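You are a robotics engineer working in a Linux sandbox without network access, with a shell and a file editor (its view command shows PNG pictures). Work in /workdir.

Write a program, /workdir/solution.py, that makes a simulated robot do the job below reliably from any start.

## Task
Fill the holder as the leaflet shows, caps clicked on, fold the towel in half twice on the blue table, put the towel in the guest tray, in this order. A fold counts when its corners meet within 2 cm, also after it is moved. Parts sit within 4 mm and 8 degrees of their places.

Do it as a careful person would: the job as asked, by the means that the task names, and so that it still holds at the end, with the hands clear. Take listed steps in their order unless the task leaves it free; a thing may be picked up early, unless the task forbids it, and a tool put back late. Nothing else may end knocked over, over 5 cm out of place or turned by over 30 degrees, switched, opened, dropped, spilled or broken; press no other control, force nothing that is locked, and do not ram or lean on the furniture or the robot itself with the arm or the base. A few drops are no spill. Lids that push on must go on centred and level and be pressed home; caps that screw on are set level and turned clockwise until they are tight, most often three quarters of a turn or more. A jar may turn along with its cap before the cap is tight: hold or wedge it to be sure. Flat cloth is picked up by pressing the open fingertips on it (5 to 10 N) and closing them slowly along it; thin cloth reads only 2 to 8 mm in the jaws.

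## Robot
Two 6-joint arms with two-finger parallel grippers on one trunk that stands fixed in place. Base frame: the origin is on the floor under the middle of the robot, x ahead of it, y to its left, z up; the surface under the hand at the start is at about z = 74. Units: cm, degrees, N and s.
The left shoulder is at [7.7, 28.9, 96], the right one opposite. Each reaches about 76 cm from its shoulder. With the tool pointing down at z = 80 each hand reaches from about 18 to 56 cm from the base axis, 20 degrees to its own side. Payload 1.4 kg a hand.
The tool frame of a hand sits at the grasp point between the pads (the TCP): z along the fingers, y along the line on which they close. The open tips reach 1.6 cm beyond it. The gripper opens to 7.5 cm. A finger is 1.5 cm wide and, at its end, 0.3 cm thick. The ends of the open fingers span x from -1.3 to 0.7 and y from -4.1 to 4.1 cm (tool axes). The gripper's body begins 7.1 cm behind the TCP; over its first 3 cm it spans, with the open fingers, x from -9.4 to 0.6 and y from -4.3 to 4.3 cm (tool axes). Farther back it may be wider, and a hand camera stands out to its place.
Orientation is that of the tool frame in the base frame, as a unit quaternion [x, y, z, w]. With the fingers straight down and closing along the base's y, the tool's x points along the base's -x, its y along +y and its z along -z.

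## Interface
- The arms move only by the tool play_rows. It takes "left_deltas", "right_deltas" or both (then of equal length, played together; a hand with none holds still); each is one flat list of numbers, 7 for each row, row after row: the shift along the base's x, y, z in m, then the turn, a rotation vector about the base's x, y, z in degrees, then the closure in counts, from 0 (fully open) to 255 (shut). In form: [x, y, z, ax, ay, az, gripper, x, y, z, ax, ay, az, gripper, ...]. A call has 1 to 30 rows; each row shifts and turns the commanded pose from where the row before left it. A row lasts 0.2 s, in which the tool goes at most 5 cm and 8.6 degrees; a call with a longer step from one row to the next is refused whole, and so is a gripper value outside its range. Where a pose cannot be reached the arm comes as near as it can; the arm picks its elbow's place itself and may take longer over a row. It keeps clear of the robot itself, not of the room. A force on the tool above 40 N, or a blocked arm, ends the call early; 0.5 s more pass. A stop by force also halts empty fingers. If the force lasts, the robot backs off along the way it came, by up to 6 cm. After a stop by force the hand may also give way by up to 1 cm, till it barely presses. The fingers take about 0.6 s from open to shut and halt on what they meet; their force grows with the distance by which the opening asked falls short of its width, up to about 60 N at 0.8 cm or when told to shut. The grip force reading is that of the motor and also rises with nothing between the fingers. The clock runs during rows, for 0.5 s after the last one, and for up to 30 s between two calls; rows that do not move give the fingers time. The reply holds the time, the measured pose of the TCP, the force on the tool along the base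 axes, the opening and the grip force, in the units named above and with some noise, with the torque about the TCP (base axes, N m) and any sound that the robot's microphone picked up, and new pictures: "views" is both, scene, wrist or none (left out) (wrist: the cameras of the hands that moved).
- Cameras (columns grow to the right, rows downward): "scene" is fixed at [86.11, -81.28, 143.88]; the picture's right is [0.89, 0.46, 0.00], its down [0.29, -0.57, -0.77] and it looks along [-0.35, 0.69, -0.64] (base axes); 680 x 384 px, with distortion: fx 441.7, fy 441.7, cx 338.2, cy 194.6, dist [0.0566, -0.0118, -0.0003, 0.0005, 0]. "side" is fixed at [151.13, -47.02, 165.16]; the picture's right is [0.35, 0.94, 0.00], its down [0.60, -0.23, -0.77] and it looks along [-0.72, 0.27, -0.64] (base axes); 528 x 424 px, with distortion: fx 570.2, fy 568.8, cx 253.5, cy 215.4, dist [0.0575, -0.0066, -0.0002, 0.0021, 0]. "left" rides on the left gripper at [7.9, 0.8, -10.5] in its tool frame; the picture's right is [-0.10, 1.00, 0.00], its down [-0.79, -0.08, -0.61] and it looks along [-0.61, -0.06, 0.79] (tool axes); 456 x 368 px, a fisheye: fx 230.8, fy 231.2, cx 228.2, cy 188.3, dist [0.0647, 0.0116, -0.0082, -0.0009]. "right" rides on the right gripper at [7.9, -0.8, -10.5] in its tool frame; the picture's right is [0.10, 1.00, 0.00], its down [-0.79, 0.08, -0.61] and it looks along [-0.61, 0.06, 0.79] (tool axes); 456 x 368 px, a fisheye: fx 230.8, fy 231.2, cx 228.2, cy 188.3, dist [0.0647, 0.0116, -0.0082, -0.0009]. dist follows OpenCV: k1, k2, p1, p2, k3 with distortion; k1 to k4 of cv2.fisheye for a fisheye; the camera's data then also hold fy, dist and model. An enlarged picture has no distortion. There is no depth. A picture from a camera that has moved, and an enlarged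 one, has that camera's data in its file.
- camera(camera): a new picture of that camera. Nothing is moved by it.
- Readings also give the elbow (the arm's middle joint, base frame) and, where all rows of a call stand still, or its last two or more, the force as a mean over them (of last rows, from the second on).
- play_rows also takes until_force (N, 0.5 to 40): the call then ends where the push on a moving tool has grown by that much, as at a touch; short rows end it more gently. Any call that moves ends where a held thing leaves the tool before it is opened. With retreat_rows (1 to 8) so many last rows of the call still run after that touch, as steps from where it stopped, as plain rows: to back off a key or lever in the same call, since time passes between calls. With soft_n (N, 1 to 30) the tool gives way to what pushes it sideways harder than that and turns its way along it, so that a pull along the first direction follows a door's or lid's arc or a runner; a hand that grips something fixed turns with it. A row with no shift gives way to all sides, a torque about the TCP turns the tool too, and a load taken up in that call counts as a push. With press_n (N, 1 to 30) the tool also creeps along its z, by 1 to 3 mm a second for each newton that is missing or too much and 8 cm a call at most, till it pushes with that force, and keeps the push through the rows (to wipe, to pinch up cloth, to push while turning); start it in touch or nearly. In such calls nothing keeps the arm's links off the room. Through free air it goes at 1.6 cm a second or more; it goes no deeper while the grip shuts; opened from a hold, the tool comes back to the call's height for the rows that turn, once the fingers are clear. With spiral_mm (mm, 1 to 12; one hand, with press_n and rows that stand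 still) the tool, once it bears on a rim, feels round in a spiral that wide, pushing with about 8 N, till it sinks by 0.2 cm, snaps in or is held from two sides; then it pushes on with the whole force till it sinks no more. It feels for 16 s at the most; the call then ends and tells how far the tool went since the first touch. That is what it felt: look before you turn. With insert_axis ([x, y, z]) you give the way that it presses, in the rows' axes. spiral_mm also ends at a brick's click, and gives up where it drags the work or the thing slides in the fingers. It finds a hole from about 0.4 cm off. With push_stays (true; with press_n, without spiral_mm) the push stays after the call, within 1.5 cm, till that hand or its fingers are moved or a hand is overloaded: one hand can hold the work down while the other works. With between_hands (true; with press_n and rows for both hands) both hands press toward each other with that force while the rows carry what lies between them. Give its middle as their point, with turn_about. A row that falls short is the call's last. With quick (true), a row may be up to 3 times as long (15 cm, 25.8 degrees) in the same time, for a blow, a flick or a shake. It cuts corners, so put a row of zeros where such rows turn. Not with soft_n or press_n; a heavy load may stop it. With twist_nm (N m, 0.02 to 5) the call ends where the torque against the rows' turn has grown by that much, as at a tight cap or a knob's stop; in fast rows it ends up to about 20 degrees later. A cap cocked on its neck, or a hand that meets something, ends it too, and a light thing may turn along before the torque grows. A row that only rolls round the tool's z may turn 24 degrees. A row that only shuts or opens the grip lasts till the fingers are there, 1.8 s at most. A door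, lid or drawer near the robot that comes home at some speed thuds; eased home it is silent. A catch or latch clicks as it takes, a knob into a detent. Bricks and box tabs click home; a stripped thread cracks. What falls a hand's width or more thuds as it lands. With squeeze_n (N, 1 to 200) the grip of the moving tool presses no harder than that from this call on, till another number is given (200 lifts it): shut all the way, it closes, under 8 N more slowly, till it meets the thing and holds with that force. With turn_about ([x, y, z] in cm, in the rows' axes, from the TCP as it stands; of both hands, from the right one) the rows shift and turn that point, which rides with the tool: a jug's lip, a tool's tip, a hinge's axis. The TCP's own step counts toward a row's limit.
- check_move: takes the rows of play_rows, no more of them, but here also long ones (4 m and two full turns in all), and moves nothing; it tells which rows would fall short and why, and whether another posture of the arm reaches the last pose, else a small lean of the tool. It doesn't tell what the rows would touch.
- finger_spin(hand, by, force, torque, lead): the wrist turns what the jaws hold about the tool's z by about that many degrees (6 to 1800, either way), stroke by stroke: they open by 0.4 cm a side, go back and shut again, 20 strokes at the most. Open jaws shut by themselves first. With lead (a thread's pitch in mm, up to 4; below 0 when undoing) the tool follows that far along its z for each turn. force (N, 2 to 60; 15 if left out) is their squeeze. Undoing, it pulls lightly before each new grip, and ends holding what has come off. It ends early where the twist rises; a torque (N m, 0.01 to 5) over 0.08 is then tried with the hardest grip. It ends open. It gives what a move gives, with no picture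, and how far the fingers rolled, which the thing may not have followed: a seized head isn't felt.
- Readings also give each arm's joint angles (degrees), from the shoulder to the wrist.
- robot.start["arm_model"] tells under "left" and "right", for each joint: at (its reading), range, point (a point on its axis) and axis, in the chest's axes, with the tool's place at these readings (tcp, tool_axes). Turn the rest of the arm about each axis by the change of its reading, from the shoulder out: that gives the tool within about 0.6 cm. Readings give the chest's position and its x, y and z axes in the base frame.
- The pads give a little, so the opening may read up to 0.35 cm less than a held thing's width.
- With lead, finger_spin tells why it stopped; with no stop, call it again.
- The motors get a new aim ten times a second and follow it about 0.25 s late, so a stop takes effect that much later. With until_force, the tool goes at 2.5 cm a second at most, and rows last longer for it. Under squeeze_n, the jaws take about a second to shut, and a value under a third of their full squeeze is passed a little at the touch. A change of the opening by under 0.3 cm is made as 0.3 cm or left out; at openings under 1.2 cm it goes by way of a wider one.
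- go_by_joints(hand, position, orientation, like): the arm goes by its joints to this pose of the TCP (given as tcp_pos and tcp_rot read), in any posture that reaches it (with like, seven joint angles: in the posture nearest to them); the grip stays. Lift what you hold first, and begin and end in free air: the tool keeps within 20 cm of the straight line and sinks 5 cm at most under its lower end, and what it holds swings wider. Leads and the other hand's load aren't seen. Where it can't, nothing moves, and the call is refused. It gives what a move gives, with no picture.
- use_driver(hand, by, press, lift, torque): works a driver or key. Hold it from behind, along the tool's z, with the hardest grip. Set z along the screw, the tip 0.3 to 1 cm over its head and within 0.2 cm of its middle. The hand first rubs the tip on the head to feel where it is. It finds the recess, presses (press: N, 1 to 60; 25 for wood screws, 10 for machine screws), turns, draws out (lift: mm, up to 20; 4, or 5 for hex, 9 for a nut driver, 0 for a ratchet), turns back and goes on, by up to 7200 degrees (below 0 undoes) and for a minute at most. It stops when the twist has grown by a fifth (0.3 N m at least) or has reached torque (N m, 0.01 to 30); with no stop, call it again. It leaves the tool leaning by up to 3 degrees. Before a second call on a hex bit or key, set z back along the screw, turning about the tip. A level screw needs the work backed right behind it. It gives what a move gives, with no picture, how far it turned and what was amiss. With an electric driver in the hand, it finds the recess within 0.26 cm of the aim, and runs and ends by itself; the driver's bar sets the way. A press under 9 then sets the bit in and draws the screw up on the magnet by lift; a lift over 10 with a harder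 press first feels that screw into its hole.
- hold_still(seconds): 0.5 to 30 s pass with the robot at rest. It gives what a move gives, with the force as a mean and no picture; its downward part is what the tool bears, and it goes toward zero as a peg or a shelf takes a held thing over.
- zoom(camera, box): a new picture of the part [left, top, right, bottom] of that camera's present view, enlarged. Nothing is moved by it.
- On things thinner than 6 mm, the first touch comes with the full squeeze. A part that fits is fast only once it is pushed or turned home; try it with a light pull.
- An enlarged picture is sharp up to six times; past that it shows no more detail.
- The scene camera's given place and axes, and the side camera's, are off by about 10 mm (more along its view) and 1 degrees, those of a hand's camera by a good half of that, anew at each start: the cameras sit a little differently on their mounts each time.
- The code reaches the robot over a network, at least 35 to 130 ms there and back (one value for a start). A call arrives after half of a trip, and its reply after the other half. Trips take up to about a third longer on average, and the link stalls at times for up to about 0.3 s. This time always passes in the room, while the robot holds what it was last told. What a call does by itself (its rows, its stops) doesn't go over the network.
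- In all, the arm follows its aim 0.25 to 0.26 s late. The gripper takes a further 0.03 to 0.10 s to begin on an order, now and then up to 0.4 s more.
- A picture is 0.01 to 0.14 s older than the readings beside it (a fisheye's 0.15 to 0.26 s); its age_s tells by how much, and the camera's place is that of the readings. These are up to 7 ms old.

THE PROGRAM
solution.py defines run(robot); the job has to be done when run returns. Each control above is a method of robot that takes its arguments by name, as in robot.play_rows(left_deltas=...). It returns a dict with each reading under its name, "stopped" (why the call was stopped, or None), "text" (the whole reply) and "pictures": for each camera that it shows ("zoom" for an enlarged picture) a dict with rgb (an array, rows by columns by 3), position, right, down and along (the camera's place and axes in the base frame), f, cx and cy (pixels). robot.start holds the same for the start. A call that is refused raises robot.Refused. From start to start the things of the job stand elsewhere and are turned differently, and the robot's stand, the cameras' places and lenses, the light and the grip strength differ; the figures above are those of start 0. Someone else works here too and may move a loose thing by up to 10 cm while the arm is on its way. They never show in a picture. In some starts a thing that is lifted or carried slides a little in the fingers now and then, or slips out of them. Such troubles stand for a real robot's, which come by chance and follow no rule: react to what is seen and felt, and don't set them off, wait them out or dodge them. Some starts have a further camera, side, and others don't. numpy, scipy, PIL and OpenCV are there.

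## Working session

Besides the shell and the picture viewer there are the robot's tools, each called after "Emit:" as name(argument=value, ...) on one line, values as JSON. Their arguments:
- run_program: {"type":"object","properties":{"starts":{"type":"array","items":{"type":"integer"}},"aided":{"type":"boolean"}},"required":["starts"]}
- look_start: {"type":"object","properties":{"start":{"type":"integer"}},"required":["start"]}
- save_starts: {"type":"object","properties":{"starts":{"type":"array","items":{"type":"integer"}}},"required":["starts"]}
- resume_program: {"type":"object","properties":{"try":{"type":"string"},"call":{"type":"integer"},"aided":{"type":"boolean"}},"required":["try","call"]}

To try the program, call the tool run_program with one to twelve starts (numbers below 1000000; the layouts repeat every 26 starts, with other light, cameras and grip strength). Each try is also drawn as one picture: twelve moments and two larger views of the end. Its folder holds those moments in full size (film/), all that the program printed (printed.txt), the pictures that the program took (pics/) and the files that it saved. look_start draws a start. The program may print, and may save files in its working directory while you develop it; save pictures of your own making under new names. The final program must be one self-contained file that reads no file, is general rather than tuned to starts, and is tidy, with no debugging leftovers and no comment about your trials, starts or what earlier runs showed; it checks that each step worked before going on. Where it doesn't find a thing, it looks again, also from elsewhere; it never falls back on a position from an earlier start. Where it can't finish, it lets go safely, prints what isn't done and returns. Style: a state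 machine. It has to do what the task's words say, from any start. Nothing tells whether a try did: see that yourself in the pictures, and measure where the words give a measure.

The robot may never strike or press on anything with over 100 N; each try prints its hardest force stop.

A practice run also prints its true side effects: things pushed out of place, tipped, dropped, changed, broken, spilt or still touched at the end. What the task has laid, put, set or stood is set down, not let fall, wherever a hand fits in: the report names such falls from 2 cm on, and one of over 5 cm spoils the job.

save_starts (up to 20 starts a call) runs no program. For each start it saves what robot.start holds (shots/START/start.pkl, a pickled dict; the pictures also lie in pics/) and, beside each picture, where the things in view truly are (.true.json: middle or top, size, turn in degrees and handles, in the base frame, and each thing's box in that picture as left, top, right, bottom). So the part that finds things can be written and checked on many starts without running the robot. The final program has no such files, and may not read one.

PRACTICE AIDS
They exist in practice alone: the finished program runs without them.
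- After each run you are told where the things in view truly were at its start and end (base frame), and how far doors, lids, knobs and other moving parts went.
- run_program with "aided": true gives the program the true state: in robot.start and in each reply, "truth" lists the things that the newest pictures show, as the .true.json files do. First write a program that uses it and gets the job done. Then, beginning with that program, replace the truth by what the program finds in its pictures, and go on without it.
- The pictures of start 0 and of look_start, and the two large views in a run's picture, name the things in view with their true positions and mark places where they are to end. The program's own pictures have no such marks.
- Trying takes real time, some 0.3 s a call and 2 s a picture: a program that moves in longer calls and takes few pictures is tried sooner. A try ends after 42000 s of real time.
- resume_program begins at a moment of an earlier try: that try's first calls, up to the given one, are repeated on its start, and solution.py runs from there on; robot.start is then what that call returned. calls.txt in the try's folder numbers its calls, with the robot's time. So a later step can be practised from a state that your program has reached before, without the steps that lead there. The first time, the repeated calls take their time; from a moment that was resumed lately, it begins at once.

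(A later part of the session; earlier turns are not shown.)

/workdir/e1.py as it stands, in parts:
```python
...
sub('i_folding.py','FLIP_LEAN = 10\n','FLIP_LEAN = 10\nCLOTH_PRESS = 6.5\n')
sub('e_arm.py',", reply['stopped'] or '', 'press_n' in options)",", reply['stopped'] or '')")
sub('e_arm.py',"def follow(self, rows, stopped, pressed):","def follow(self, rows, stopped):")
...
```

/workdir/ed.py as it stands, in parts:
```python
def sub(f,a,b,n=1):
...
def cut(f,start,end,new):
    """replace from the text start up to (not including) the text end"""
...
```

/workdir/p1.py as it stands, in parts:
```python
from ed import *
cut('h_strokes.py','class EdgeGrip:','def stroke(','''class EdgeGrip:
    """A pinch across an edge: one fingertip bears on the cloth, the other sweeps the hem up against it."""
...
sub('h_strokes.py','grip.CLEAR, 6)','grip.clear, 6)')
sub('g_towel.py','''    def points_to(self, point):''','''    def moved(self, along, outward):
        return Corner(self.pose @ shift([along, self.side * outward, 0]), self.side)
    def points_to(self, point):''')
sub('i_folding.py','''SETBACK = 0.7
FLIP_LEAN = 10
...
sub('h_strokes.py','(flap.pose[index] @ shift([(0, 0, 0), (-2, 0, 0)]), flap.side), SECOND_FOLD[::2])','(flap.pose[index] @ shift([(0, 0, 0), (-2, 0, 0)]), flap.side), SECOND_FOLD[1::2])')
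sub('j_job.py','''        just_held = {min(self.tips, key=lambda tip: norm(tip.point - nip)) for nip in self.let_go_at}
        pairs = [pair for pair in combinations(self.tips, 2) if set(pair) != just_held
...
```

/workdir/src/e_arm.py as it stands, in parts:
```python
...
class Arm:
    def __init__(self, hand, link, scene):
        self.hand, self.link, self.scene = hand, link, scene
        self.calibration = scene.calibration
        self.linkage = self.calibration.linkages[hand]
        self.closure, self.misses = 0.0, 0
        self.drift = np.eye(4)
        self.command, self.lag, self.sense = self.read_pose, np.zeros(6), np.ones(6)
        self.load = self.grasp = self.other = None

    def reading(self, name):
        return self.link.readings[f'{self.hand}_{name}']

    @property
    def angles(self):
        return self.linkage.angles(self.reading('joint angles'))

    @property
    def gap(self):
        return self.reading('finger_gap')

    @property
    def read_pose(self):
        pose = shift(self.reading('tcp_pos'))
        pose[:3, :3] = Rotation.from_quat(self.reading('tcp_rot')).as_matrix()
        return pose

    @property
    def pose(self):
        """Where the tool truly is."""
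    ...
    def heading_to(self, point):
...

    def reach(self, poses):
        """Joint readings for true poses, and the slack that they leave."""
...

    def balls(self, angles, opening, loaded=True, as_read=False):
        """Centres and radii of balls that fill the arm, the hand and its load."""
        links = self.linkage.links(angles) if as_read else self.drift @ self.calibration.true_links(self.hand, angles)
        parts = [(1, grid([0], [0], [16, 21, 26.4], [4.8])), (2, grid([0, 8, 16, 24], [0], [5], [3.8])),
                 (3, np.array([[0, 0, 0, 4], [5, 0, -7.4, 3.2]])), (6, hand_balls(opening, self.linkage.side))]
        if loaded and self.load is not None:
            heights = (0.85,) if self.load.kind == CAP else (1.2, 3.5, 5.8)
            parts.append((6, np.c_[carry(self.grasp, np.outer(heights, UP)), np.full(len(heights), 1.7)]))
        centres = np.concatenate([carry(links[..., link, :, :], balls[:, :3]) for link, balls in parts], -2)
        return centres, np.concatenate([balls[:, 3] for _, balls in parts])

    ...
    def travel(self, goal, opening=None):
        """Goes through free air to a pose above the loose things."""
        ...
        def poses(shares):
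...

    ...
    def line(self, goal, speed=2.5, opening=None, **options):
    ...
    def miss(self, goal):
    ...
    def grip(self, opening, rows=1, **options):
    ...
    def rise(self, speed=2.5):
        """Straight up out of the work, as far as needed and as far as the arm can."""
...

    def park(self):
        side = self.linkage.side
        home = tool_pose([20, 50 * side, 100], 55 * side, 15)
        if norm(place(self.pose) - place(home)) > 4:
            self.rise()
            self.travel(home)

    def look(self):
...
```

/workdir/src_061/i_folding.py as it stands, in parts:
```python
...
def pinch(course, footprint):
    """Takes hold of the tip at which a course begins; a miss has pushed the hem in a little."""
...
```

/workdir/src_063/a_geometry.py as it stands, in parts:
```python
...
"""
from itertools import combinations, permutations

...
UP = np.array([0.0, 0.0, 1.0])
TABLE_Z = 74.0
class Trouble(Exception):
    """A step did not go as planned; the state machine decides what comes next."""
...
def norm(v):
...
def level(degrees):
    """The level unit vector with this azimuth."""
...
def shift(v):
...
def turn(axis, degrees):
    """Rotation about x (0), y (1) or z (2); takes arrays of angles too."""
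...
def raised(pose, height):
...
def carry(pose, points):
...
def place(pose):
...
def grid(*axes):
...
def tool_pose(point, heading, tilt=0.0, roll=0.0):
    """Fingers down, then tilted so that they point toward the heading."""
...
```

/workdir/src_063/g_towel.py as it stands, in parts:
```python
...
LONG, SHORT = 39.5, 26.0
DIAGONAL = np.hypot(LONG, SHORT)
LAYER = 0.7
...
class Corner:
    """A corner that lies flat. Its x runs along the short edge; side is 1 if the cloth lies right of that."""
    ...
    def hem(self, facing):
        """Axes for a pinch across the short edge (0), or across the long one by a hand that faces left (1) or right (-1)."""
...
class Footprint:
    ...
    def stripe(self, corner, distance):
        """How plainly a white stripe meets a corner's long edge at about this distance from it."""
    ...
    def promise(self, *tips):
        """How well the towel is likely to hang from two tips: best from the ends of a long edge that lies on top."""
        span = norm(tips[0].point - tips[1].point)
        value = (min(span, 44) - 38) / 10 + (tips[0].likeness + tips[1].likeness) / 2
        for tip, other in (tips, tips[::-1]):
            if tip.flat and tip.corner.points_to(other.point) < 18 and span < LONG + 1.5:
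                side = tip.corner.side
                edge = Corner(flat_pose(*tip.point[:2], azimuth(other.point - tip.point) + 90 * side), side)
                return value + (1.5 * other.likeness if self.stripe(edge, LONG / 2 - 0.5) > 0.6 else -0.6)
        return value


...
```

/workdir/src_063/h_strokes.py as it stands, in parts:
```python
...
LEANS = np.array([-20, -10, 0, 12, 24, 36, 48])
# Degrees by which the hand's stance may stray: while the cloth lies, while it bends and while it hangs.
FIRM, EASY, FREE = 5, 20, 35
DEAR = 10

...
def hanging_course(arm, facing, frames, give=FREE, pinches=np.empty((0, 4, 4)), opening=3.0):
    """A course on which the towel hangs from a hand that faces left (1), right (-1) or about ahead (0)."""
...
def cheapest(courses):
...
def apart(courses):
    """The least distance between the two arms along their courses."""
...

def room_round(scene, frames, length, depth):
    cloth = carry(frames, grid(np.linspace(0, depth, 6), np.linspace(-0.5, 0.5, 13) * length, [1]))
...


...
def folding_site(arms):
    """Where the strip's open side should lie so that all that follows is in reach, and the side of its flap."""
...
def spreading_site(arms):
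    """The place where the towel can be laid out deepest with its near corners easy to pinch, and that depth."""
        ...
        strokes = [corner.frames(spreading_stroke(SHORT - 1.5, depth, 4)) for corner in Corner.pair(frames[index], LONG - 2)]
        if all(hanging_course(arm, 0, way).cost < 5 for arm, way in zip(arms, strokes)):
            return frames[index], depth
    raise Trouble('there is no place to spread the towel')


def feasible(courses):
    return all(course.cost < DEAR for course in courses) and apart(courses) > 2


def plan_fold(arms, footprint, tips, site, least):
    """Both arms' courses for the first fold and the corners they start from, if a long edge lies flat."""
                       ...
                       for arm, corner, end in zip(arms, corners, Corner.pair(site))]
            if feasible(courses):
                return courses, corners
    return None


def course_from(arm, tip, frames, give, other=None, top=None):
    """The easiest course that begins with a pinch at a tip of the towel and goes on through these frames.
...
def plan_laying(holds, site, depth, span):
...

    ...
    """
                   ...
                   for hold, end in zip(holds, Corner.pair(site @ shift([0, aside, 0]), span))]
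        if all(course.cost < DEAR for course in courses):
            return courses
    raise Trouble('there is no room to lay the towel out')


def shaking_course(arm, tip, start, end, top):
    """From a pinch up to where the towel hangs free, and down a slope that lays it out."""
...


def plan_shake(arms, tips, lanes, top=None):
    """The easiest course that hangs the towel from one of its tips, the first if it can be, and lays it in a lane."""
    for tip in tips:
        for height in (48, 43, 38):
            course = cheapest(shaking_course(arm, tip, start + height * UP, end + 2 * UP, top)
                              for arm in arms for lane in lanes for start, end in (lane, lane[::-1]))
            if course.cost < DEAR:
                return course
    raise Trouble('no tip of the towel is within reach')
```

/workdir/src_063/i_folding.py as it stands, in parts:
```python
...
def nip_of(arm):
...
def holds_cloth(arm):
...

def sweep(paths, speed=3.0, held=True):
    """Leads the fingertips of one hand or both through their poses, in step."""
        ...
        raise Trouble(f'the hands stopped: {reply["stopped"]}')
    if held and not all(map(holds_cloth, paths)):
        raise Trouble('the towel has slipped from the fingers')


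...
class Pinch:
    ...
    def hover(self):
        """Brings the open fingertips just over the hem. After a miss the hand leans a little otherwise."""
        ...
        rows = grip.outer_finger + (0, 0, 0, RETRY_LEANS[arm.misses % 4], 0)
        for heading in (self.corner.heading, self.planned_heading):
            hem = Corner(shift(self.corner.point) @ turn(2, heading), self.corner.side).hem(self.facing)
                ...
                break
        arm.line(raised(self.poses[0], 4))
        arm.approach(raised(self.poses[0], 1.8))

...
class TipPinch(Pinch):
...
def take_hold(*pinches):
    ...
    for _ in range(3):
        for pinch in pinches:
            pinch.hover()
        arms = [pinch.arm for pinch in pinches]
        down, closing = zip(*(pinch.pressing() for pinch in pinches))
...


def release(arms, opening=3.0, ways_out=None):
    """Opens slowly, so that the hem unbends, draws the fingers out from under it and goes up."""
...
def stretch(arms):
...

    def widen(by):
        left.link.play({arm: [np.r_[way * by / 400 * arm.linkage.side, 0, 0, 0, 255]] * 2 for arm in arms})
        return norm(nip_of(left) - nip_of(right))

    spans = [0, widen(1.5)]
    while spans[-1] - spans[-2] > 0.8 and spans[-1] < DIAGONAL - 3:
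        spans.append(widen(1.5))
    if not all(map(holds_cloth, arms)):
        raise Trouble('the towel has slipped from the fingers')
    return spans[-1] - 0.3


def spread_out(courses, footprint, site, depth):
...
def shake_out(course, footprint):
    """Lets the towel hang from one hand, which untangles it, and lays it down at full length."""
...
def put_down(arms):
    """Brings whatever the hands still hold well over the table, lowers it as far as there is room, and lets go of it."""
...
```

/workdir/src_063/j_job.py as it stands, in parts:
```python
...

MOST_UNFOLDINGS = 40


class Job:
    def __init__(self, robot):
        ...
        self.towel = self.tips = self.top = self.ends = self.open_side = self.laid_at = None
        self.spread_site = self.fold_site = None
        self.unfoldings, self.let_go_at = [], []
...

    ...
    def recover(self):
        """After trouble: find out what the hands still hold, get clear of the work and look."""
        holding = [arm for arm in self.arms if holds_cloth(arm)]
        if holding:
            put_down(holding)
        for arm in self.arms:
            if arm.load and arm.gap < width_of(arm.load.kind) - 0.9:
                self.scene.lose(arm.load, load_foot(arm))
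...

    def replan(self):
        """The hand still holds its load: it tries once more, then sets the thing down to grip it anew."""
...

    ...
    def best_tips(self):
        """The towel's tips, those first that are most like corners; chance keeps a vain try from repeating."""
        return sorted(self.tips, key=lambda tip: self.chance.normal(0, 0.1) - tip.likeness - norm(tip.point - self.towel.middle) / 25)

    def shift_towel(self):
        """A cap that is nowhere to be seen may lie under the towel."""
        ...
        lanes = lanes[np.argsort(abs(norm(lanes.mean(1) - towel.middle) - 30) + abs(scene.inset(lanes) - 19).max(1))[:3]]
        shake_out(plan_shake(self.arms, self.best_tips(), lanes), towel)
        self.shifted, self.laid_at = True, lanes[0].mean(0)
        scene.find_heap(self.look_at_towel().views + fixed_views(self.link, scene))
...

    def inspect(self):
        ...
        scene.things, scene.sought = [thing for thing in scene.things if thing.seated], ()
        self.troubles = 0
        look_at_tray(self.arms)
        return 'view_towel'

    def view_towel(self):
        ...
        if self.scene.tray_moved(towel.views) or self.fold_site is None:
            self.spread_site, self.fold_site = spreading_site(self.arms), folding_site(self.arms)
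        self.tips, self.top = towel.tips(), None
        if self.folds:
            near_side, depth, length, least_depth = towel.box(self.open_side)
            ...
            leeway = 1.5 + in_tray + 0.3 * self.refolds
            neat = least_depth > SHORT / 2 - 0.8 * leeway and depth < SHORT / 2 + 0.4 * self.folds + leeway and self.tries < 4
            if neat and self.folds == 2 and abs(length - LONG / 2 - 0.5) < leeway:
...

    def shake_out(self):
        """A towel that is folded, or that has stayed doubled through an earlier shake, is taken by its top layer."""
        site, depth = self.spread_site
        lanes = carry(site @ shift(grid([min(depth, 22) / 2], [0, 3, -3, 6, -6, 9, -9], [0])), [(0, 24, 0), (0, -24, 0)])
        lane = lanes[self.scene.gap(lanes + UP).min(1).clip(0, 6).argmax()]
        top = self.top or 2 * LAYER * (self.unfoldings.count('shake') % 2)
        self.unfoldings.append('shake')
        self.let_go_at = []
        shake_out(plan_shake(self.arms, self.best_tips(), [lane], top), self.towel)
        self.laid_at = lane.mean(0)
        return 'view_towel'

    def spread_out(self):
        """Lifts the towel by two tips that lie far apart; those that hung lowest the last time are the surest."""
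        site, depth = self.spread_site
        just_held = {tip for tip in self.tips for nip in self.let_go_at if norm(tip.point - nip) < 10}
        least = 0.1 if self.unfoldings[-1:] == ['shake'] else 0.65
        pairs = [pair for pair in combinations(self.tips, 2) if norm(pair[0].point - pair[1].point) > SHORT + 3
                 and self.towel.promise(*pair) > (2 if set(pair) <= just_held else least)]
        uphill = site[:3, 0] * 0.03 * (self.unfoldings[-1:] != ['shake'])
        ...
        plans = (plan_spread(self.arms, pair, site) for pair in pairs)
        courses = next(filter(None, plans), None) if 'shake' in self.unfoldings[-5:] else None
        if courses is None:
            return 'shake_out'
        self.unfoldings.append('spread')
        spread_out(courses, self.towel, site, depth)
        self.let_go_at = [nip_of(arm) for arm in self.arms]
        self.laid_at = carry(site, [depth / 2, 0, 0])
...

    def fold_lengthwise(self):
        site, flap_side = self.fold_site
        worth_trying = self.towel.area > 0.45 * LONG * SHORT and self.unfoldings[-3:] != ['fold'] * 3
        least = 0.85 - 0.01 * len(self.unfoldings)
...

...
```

```bash
cd /workdir && grep -n "import" src/a_geometry.py && python - <<'E'
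from ed import *
sub('e_arm.py','''        parts = [(1, grid([0], [0], [16, 21, 26.4], [4.8])), (2,''','''        parts = [(1, np.array([[0, 0, 17, 4.8], [0, 0, 26.4, 8]])), (2,''')
sub('e_arm.py','''    def park(self):
        side = self.linkage.side
        home = tool_pose([20, 50 * side, 100], 55 * side, 15)
        if norm(place(self.pose) - place(home)) > 4:
            self.rise()
            self.travel(home)
''','''    @property
    def parked(self):
        return norm(self.miss(self.home)) < 4

    def park(self):
        if not self.parked:
            self.rise()
            self.travel(self.home)
''')
sub('e_arm.py','''        self.closure, self.misses = 0.0, 0
''','''        self.home = tool_pose([20, 50 * self.linkage.side, 100], 55 * self.linkage.side, 15)
        self.closure, self.misses = 0.0, 0
''')
sub('i_folding.py','''        for pinch in pinches:
            pinch.hover()
''','''        for pinch in sorted(pinches, key=lambda pinch: pinch.arm.parked):
            pinch.hover()
''')
cut('i_folding.py','''        for heading in (self.corner.heading, self.planned_heading):''','''        arm.line(raised(self.poses[0], 4))''','''        hems = [Corner(shift(self.corner.point) @ turn(2, heading), self.corner.side).hem(self.facing)
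                for heading in (self.corner.heading, self.planned_heading)]
        choices = [hem.frames(rows) @ shift(np.outer(grip.gaps / 2, [0, -hem.side, 0])) @ turn(1, tilt) @ self.stance
                   for tilt in (0, -7, 7) for hem in hems]
        self.poses = max(choices, key=lambda poses: min(0, *arm.reach(np.r_[poses, raised(poses[:1], 4)])[1]))
''')
sub('i_folding.py','''    while spans[-1] - spans[-2] > 0.8 and spans[-1] < DIAGONAL - 3:
        spans.append(widen(1.5))
    if not all(map(holds_cloth, arms)):
        raise Trouble('the towel has slipped from the fingers')
''','''    while spans[-1] - spans[-2] > 0.8 and spans[-1] < DIAGONAL - 3:
        spans.append(widen(1.5))
''')
sub('i_folding.py','''        return norm(nip_of(left) - nip_of(right))
''','''        check_hold(arms)
        return norm(nip_of(left) - nip_of(right))
''')
sub('i_folding.py','''    if held and not all(map(holds_cloth, paths)):
        raise Trouble('the towel has slipped from the fingers')
''','''    if held:
        check_hold(paths)
''')
sub('i_folding.py','''def sweep(paths,''','''def check_hold(arms):
    if not all(map(holds_cloth, arms)):
        raise Trouble('the towel has slipped from the fingers')


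def sweep(paths,''')
sub('g_towel.py','''return value + (1.5 * other.likeness if self.stripe(edge, LONG / 2 - 0.5) > 0.6 else -0.6)''','''return value + np.clip(3 * (self.stripe(edge, LONG / 2 - 0.5) - 0.3), -0.6, 1.5 * other.likeness)''')
sub('h_strokes.py','''        if all(course.cost < DEAR for course in courses):
            return courses
''','''        if feasible(courses):
            return courses
''')
sub('h_strokes.py','''        if all(hanging_course(arm, 0, way).cost < 5 for arm, way in zip(arms, strokes)):
''','''        if feasible([hanging_course(arm, 0, way) for arm, way in zip(arms, strokes)], DEAR / 2):
''')
sub('h_strokes.py','''def feasible(courses):
    return all(course.cost < DEAR for course in courses) and apart(courses) > 2


''','')
sub('h_strokes.py','''def room_round(''','''def feasible(courses, dearest=DEAR):
    return all(course.cost < dearest for course in courses) and apart(courses) > 2


def room_round(''')
cut('h_strokes.py','def shaking_course(','def plan_shake(','''def shaking_frames(arm, nip, lanes, height):
    """Ways from a pinch up to where the towel hangs free, and down a slope that lays it out in a lane."""
    shares = np.array([(0.1, 0.1, 0.45), (0.3, 0.3, 0.68), (0.65, 0.65, 0.88), (1, 1, 1)])
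    for lane in lanes:
        for start, end in (lane, lane[::-1]):
            points = np.r_[nip + (start + height * UP - nip) * shares, np.linspace(start + height * UP, end + 2 * UP, 7)[1:]]
            yield shift(points) @ turn(2, arm.heading_to(points))


''')
sub('h_strokes.py','''        for height in (48, 43, 38):
            course = cheapest(shaking_course(arm, tip, start + height * UP, end + 2 * UP, top)
                              for arm in arms for lane in lanes for start, end in (lane, lane[::-1]))
            if course.cost < DEAR:
                return course
    raise Trouble('no tip of the towel is within reach')''','''        for height in SHAKING_HEIGHTS:
            course = cheapest(course_from(arm, tip, frames, LOOSE, top=top) for arm in arms
                              for frames in shaking_frames(arm, tip.point - 3 * level(tip.outward), lanes, height))
            if course.cost < DEAR:
                return course
    return None


def plan_rescue(arms, lane):
    """The easiest course on which one of the hands that still hold the towel lays it in a lane, or in a part of it."""
    stops = np.linspace(*lane, 5)
    for lanes, height in product(([lane], [stops[[0, 2]], stops[[1, 3]], stops[[2, 4]]]), SHAKING_HEIGHTS):
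        course = cheapest(hanging_course(arm, 0, frames, LOOSE) for arm in arms
                          for frames in shaking_frames(arm, nip_of(arm), lanes, height))
        if course.cost < DEAR:
            return course
    return None
''')
sub('h_strokes.py','''# Degrees by which the hand's stance may stray: while the cloth lies, while it bends and while it hangs.
FIRM, EASY, FREE = 5, 20, 35
''','''# Degrees by which the hand's stance may stray: while the cloth lies, bends, hangs from both hands and from one.
FIRM, EASY, FREE, LOOSE = 5, 20, 35, 60
SHAKING_HEIGHTS = (48, 43, 38)
''')
sub('a_geometry.py','from itertools import combinations, permutations','from itertools import combinations, permutations, product')
cut('j_job.py','''        holding = [arm for arm in self.arms if holds_cloth(arm)]''','''        for arm in self.arms:
            if arm.load and arm.gap''','''        self.lay_towel_down()
        self.unfoldings.append('setback')
''')
sub('j_job.py','''    def replan(self):''','''    def lay_towel_down(self):
        """A towel that is left hanging might slide off the table, so one hand lays it out as after a shake."""
        holding = [arm for arm in self.arms if holds_cloth(arm)]
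        hangs = self.lane is not None and any(nip_of(arm)[2] > TABLE_Z + 14 for arm in holding)
        course = plan_rescue(holding, self.lane) if hangs else None
        if course:
            course.arm.other.grip(4.2, 3)
            course.arm.other.park()
            sweep({course.arm: course.poses()})
            release([course.arm])
            self.laid_at, self.tries = self.lane.mean(0), MOST_TRIES
        elif holding:
            put_down(holding)

    def replan(self):''')
sub('j_job.py','MOST_UNFOLDINGS = 40\n','MOST_UNFOLDINGS = 50\nMOST_TRIES = 4\n')
sub('j_job.py','self.tries < 4','self.tries < MOST_TRIES')
sub('j_job.py','self.spread_site = self.fold_site = None','self.spread_site = self.fold_site = self.lane = None')
sub('j_job.py','''        return sorted(self.tips, key=lambda tip: self.chance.normal(0, 0.1) - tip.likeness - norm(tip.point - self.towel.middle) / 25)
''','''        return sorted(self.tips, key=lambda tip: self.chance.normal(0, 0.1) + 0.5 * self.just_held(tip)
                      - tip.likeness - norm(tip.point - self.towel.middle) / 25)

    def just_held(self, tip):
        return any(norm((tip.point - nip)[:2]) < 8 for nip in self.let_go_at)
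''')
sub('j_job.py','''        shake_out(plan_shake(self.arms, self.best_tips(), lanes), towel)
''','''        course = plan_shake(self.arms, self.best_tips(), lanes)
        if course is None:
            raise Trouble('no tip of the towel is within reach')
        shake_out(course, towel)
''')
sub('j_job.py','''            self.spread_site, self.fold_site = spreading_site(self.arms), folding_site(self.arms)
''','''            self.spread_site, self.fold_site = spreading_site(self.arms), folding_site(self.arms)
            self.lane = shaking_lane(self.scene, *self.spread_site)
''')
cut('j_job.py','''        site, depth = self.spread_site
        lanes = carry(site @''','''    def spread_out(self):''','''        top = self.top or 2 * LAYER * (self.unfoldings.count('shake') % 2)
        course = plan_shake(self.arms, self.best_tips(), [self.lane], top)
        if course is None:
            raise Trouble('no tip of the towel is within reach')
        self.unfoldings.append('shake')
        self.let_go_at = [place(course.poses()[0])]
        shake_out(course, self.towel)
        self.laid_at, self.let_go_at = self.lane.mean(0), []
        return 'view_towel'

''')
sub('h_strokes.py','def shaking_frames(','''def shaking_lane(scene, site, depth):
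    """The ends of a free line across the middle of the spreading site."""
    lanes = carry(site @ shift(grid([min(depth, 22) / 2], [0, 3, -3, 6, -6, 9, -9], [0])), [(0, 24, 0), (0, -24, 0)])
    return lanes[scene.gap(lanes + UP).min(1).clip(0, 6).argmax()]


def shaking_frames(''')
sub('j_job.py','''        just_held = {tip for tip in self.tips for nip in self.let_go_at if norm(tip.point - nip) < 10}
''','')
sub('j_job.py','(2 if set(pair) <= just_held else least)','(2 if all(map(self.just_held, pair)) else least)')
sub('j_job.py','''if 'shake' in self.unfoldings[-5:] else None''','''if 'shake' in self.unfoldings[-5:] and not self.stuck else None''')
sub('j_job.py','''        self.unfoldings.append('spread')
''','''        self.unfoldings.append('spread')
        self.let_go_at = [place(course.poses()[0]) for course in courses]
''')
sub('j_job.py','''and self.unfoldings[-3:] != ['fold'] * 3''','''and self.unfoldings[-3:] != ['fold'] * 3 and not self.stuck''')
sub('j_job.py','''    def shift_towel(self):''','''    @property
    def stuck(self):
        """Whether the last two tries have both ended in a setback."""
        return self.unfoldings[-3:].count('setback') > 1

    def shift_towel(self):''')
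sub('j_job.py','''        self.troubles = 0
        look_at_tray''','''        self.troubles, self.unfoldings = 0, []
        look_at_tray''')
E
sed -n '/def view_towel/,/def shake_out/p' src/j_job.py; ./mjall | cut -c1-210
```

```text
6:from itertools import combinations, permutations
8:import cv2
9:import numpy as np
10:from scipy import ndimage
11:from scipy.spatial import cKDTree
12:from scipy.spatial.transform import Rotation
    def view_towel(self):
        """Judges from the towel's outline how far the folding has got. An untidy towel is opened and folded again."""
        towel = self.look_at_towel()
        if self.scene.tray_moved(towel.views) or self.fold_site is None:
            self.spread_site, self.fold_site = spreading_site(self.arms), folding_site(self.arms)
            self.lane = shaking_lane(self.scene, *self.spread_site)
        self.tips, self.top = towel.tips(), None
        if self.folds:
            near_side, depth, length, least_depth = towel.box(self.open_side)
            self.ends = Corner.pair(near_side, length)[::self.fold_site[1]]
            in_tray = self.scene.within_tray(towel.points).min() > -2
            leeway = 1.5 + in_tray + 0.3 * self.refolds
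            neat = least_depth > SHORT / 2 - 0.8 * leeway and depth < SHORT / 2 + 0.4 * self.folds + leeway and self.tries < MOST_TRIES
            if neat and self.folds == 2 and abs(length - LONG / 2 - 0.5) < leeway:
                return 'finish' if in_tray else 'stow'
            if neat and abs(length - LONG - 1) < leeway:
                self.folds = 1
                return 'fold_across'
            self.refolds += 1
            self.top = LAYER * np.clip(round(LONG * SHORT / towel.area), 2, 4) + TRAY_FLOOR * in_tray
        self.folds = self.tries = 0
        if len(self.unfoldings) >= MOST_UNFOLDINGS:
            return 'give_up'
        return 'shake_out' if self.top else 'fold_lengthwise'

    def shake_out(self):
0 spread un [ -6.  -31.5] 0 24 [2.3, 1.3] True fold [40. -7.] un [ -9.  -25.5] -8 1 [(1.2, -1), (1.3, -1)] flip [inf, 1.4] r 6.8 35.0 13s
1 spread un [-30.  -31.5] 0 24 [1.2, 1.1] True fold [34.  7.] un [ -9.  -25.5] 0 1 [(1.1, -1), (1.1, 1)] flip [1.2, inf] l 12.5 50.0 r 2.4 12.5 16s
2 spread un [ -9.  -31.5] 0 24 [1.1, 1.4] True fold [32. 27.] un [ -9. -27.] 0 1 [(1.1, 1), (1.4, 1)] flip [1.1, inf] l 2.9 12.5 r 5.0 35.0 12s
3 spread un [-30.  -31.5] 0 24 [1.2, 1.1] True fold [37.  8.] un [-15. -27.] 0 1 [(1.1, -1), (1.1, 1)] flip [1.3, inf] r 2.7 12.5 16s
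4 spread un [-18. -24.] -16 16 [2.1, 2.1] True fold [25. 32.] un [-12. -24.] -16 1 [(1.4, 1), (2.1, 1)] flip [1.2, inf] l 4.3 35.0 15s
5 spread un [-12.  -31.5] 0 24 [1.1, 1.1] True fold [32.  6.] un [-18. -27.] 0 1 [(1.1, -1), (1.1, 1)] flip [1.2, inf] r 2.4 12.5 14s
6 spread un [-12.  -31.5] 0 24 [1.1, 1.1] True fold [32.  6.] un [-18. -27.] 0 1 [(1.1, -1), (1.1, 1)] flip [1.2, inf] r 2.4 12.5 17s
7 spread un [-33. -24.] -16 19 [2.2, 2.0] True fold [39. 18.] un [-12. -24.] -16 1 [(1.2, -1), (2.1, 1)] flip [1.3, inf] r 16.1 42.5 15s
8 spread un [-15.  -31.5] 0 24 [1.6, 1.4] True fold [42. 11.] un [ -9. -27.] 0 1 [(1.6, 1), (1.4, 1)] flip [1.8, inf] l 5.4 42.5 r 3.0 5.0 11s
9 spread un [-21.  -31.5] 0 24 [1.2, 1.1] True fold [37.  9.] un [ -6. -27.] 0 1 [(1.1, -1), (1.1, 1)] flip [1.3, inf] l 14.4 50.0 r 2.5 12.5 16s
10 spread un [-30.  -31.5] 0 24 [1.2, 1.1] True fold [34.  7.] un [ -9.  -25.5] 0 1 [(1.1, -1), (1.1, 1)] flip [1.2, inf] r 2.4 12.5 17s
11 spread un [ -3. -30.] 0 22 [2.0, 1.5] True fold [41. -0.] un [ -3.  -25.5] -8 1 [(1.1, -1), (1.5, -1)] flip [inf, 1.7] r 6.9 35.0 13s
12 spread un [-12.  -31.5] 0 24 [1.1, 1.1] True fold [32.  6.] un [-18. -27.] 0 1 [(1.1, -1), (1.1, 1)] flip [1.2, inf] r 2.4 12.5 13s
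13 spread un [-30.  -31.5] 0 24 [1.2, 1.1] True fold [34.  7.] un [ -9.  -25.5] 0 1 [(1.1, -1), (1.1, 1)] flip [1.2, inf] r 2.4 12.5 18s
14 spread un [ -3.  -31.5] 0 24 [1.3, 1.3] True fold [36.  9.] un [-18.  -22.5] -16 1 [(1.2, -1), (1.3, 1)] flip [1.5, inf] r 6.3 35.0 12s
15 spread un [ -3. -30.] 0 22 [3.2, 1.2] True fold [37. -4.] un [ -3.  -25.5] -8 1 [(1.2, -1), (1.3, -1)] flip [inf, 1.6] r 5.5 35.0 12s
16 spread un [ -3.  -31.5] 0 24 [1.5, 1.5] True fold [42. -9.] un [ -6.  -25.5] -8 1 [(1.2, -1), (1.5, -1)] flip [inf, 1.3] r 8.4 35.0 11s
17 spread un [ -3. -30.] 0 22 [3.2, 1.2] True fold [37. -4.] un [ -3.  -25.5] -8 1 [(1.2, -1), (1.3, -1)] flip [inf, 1.6] r 5.6 35.0 10s
18 spread un [-21. -24.] 0 16 [1.4, 1.1] True fold [25. 17.] un [ -9. -24.] 0 1 [(1.4, 1), (1.1, 1)] flip [1.2, inf] l 6.8 12.5 r 3.2 5.0 11s
19 spread un [-33. -27.] -8 22 [1.4, 1.1] True fold [30.  5.] un [-12. -24.] 0 1 [(1.2, -1), (1.1, 1)] flip [1.2, inf] l 10.6 42.5 r 2.4 12.5 13s
20 spread un [-30.  -31.5] 0 24 [1.2, 1.1] True fold [34.  7.] un [ -9.  -25.5] 0 1 [(1.1, -1), (1.1, 1)] flip [1.2, inf] r 2.5 12.5 17s
21 spread un [-33. -27.] -8 22 [1.4, 1.1] True fold [30.  5.] un [-12. -24.] 0 1 [(1.2, -1), (1.1, 1)] flip [1.2, inf] r 2.4 12.5 16s
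22 spread un [-33.  -25.5] 16 22 [1.6, 1.2] True fold [25.  7.] un [ -9. -24.] 0 1 [(1.4, -1), (1.1, 1)] flip [1.2, inf] r 2.6 5.0 11s
23 spread un [-18.  -31.5] 0 24 [1.3, 1.1] True fold [32.  8.] un [ -0. -27.] 0 1 [(1.2, -1), (1.1, 1)] flip [1.2, inf] r 2.8 5.0 16s
24 spread un [-33.  -25.5] 16 22 [1.6, 1.2] True fold [25.  7.] un [ -9. -24.] 0 1 [(1.4, -1), (1.1, 1)] flip [1.2, inf] r 3.1 -2.5 11s
25 spread un [-33. -27.] -8 22 [1.4, 1.1] True fold [30.  5.] un [-12. -24.] 0 1 [(1.2, -1), (1.1, 1)] flip [1.2, inf] r 2.9 5.0 14s
```

```bash
cd /workdir && python - <<'E'
from ed import *
sub('h_strokes.py','''    stops = np.linspace(*lane, 5)
    for lanes, height in product(([lane], [stops[[0, 2]], stops[[1, 3]], stops[[2, 4]]]), SHAKING_HEIGHTS):''','''    for lanes, height in product(([lane], halves(lane)), SHAKING_HEIGHTS):''')
sub('h_strokes.py','def shaking_frames(','''def halves(lane):
    return np.linspace(*lane, 5)[[[0, 2], [1, 3], [2, 4]]]


def shaking_frames(''')
sub('j_job.py','''        course = plan_shake(self.arms, self.best_tips(), [self.lane], top)
        if course is None:
''','''        tips = self.best_tips()
        course = plan_shake(self.arms, tips, [self.lane], top) or plan_shake(self.arms, tips, halves(self.lane), top)
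        if course is None and self.unfoldings[-3:] == ['setback'] * 3:
            return 'give_up'
        if course is None:
''')
E
cat st.py; cat variants.txt; for s in 168 170 180; do grep "^== stow" runs/064_start$s/log.txt; done; sed -n '/^== stow/,/FINISH/p' runs/064_start168/log.txt | cut -c1-200
```

```text
"""corner statistics of folds: st.py RUN..."""
from rp import *
import re
def main(run):
    lines=open(f'runs/{run}/log.txt').read().split('\n'); st=None; order=None; prev=None
    for l in lines:
        if l.startswith('=='): st=l.split()[1]; n=int(l.split()[3])
        if '## view area' in l or '## released' in l: c=np.array(eval(re.search(r'\[\[.*?\]\]',l).group()))
        if l.startswith('== fold_across'):
            job=snap(run,n); flap,end=job.ends
            if prev is None and 'c' not in dir(): c=np.array([t for t in start(run)['truth'] if 'towel' in t['name']][0]['own_corners'])
            d=norm((c-end.point)[:,:2]); i=np.argsort(d); e=sorted(i[:2],key=lambda k:c[k,2]); f=sorted(i[2:],key=lambda k:-c[k,2]); order=e+f
            h=azimuth(c[f].mean(0)-c[e].mean(0))+90*end.side; F=flat_pose(*c[e[0],:2],h); side=end.side
            loc=lambda c,F:(carry(inverse(F),c[order])*(1,side,1))
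            q=loc(c,F); print('\n'+run[-7:],n,'1:',q[1,:2].round(1),(q[2]-q[3])[:2].round(1),'len %.1f'%-q[3,1],end=' ')
        if '## released' in l and order and st=='fold_across': print('2:',*loc(c,F).round(1),end=' ')
        if l.startswith('== view_towel') and prev=='stow' and order:
            job=snap(run,n); G=flat_pose(*c[order[0],:2],job.open_side); q=loc(c,G); 
            if (place(job.scene.tray)-c[order[0]])@G[:3,0]<0: q[:,:2]*=-1
            print('3:',*q[1:].round(1),end=' ')
        if l.startswith('=='): prev=st
for a in sys.argv[1:]:
    for r in sorted(glob.glob(f'runs/{a}*')): main(r[5:])
print()
dict(mode='n',inset=3,lean2=5)
== stow call 343 real 1087
== stow call 777 real 2887
== stow call 398 real 1374
== stow call 634 real 2504
== stow call 343 real 1087
344 t558 look_at>travel>pass_through 16  r [ 54.69 -39.76  91.04] F[-2.6  0.9  0. ] gap 7.46/0.1 
345 camera right _look2>look>picture
346 camera side look_at_tray>fixed_views>picture
347 camera scene look_at_tray>fixed_views>picture
348 t564 hover>travel>pass_through 19  r [32.7  -7.81 86.42] F[1.6 0.4 0.3] gap 6.96/0.1 
349 camera right _look2>look>picture
      sight_corner ## right score 1.00 moved [-0.5  0.1 -1. ] {0: [-0.0, -0.9, 0.8], 1: [0.4, -0.8, 1.5], 2: [0.3, -2.1, 2.4], 3: [0.1, -1.2, 0.3]} 
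350 t566 take_hold>hover>line 4  r [33.8  -6.84 81.16] F[-0.1  0.   0.7] gap 6.96/0.1 
351 t567 take_hold>hover>approach 4  r [33.71 -6.63 78.9 ] F[ 0.4 -0.2 -0.1] gap 6.96/0.1 
      approach [-0.1   0.11  0.04  0.64 -0.41  0.25]
352 t569 take_stack>take_hold>take_hold 6 {'squeeze_n': 200} r [33.7  -6.96 76.92] F[0.3 2.  4.6] gap 6.94/0.1 
353 t572 take_stack>take_hold>take_hold 16  r [33.49 -7.88 77.05] F[-1.   0.1  1.5] gap 2.65/1.2 stopped in row 11 (right hand): the force on the tool passed its limit at 4
354 t573 take_stack>take_hold>take_hold 1  r [33.74 -7.51 77.23] F[-0.9 -2.6  6.1] gap 0.98/49.6 
      nip_hem ## op 7.0 right calls 7 gap 0.98 49.6 stray [-0.   0.3] nip [ 5.1 -1.9  0.6] tilt 12 side -1 {0: [2.2, 0.2, 1.6], 1: [1.5, -0.4, 2.2], 2: [1.0, -1.7, 4.6], 3: [2.7, 0.1, 0.8]}
355 zoom side [174, 235, 266, 327] take_stack>sweep>film
356 t576 take_stack>sweep>sweep 13  r [39.93  7.77 98.72] F[-1.3 -1.5 -1.5] gap 0.95/47.6 
357 zoom side [133, 132, 281, 280] take_stack>sweep>film
358 t583 lay_stack>sweep>sweep 27  r [ 65.31 -39.84  97.73] F[-0.7  0.9 -0.7] gap 0.84/41.9 
359 zoom side [346, 195, 507, 356] lay_stack>sweep>film
360 camera right _look2>look>picture
361 camera side lay_stack>fixed_views>picture
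362 camera scene lay_stack>fixed_views>picture
363 t589 lay_stack>sweep>sweep 21  r [ 49.43 -36.99  78.47] F[ 0.  -0.1  2.5] gap 0.83/41.3 
364 zoom side [301, 276, 406, 382] lay_stack>sweep>film
365 t596 lay_stack>release>release 6  r [ 48.18 -36.75  77.66] F[0.2 0.6 1. ] gap 3.98/0.1 
366 t598 release>rise>line 9  r [ 47.93 -36.84  86.14] F[ 1.2 -0.8 -0.5] gap 3.97/0.0 
  ## released [[45.9, -34.1, 74.8], [45.7, -33.5, 75.8], [47.3, -32.8, 77.5], [47.7, -33.6, 74.8]] open 0.25 d03,12 1.9 1.7 01,23 0.6 0.9 02,13 1.9 2.0
      release 
== view_towel call 366 real 1362
367 camera side survey_towel>fixed_views>picture
368 camera scene survey_towel>fixed_views>picture
369 t599 look_with_either>rise>line 1  r [ 47.65 -36.94  86.43] F[0.2 0.5 0. ] gap 3.97/0.0 
370 t601 look_at>travel>pass_through 6  r [ 54.69 -36.88  91.55] F[-1.2  0.3 -0.4] gap 7.47/0.0 
371 camera right _look2>look>picture
372 t602 look_at>travel>pass_through 2  r [ 54.65 -42.95  91.58] F[ 1.6 -0.7  0.2] gap 7.47/0.1 
373 camera right _look2>look>picture
  ## view area 246 views 4 -> finish [[45.9, -34.1, 74.8], [45.7, -33.5, 75.8], [47.3, -32.8, 77.5], [47.7, -33.6, 74.8]] open 0.25 d03,12 1.9 1.7 01,23 0.6 0.9 02,13 1.9 2.0
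  ## box [13.5 20.  12.3] tray 1.9
  ## FINISH real 1369 refolds 0 unfoldings 2 [[45.9, -34.1, 74.8], [45.7, -33.5, 75.8], [47.3, -32.8, 77.5], [47.7, -33.6, 74.8]] open 0.25 d03,12 1.9 1.7 01,23 0.6 0.9 02,13 1.9 2.0
```

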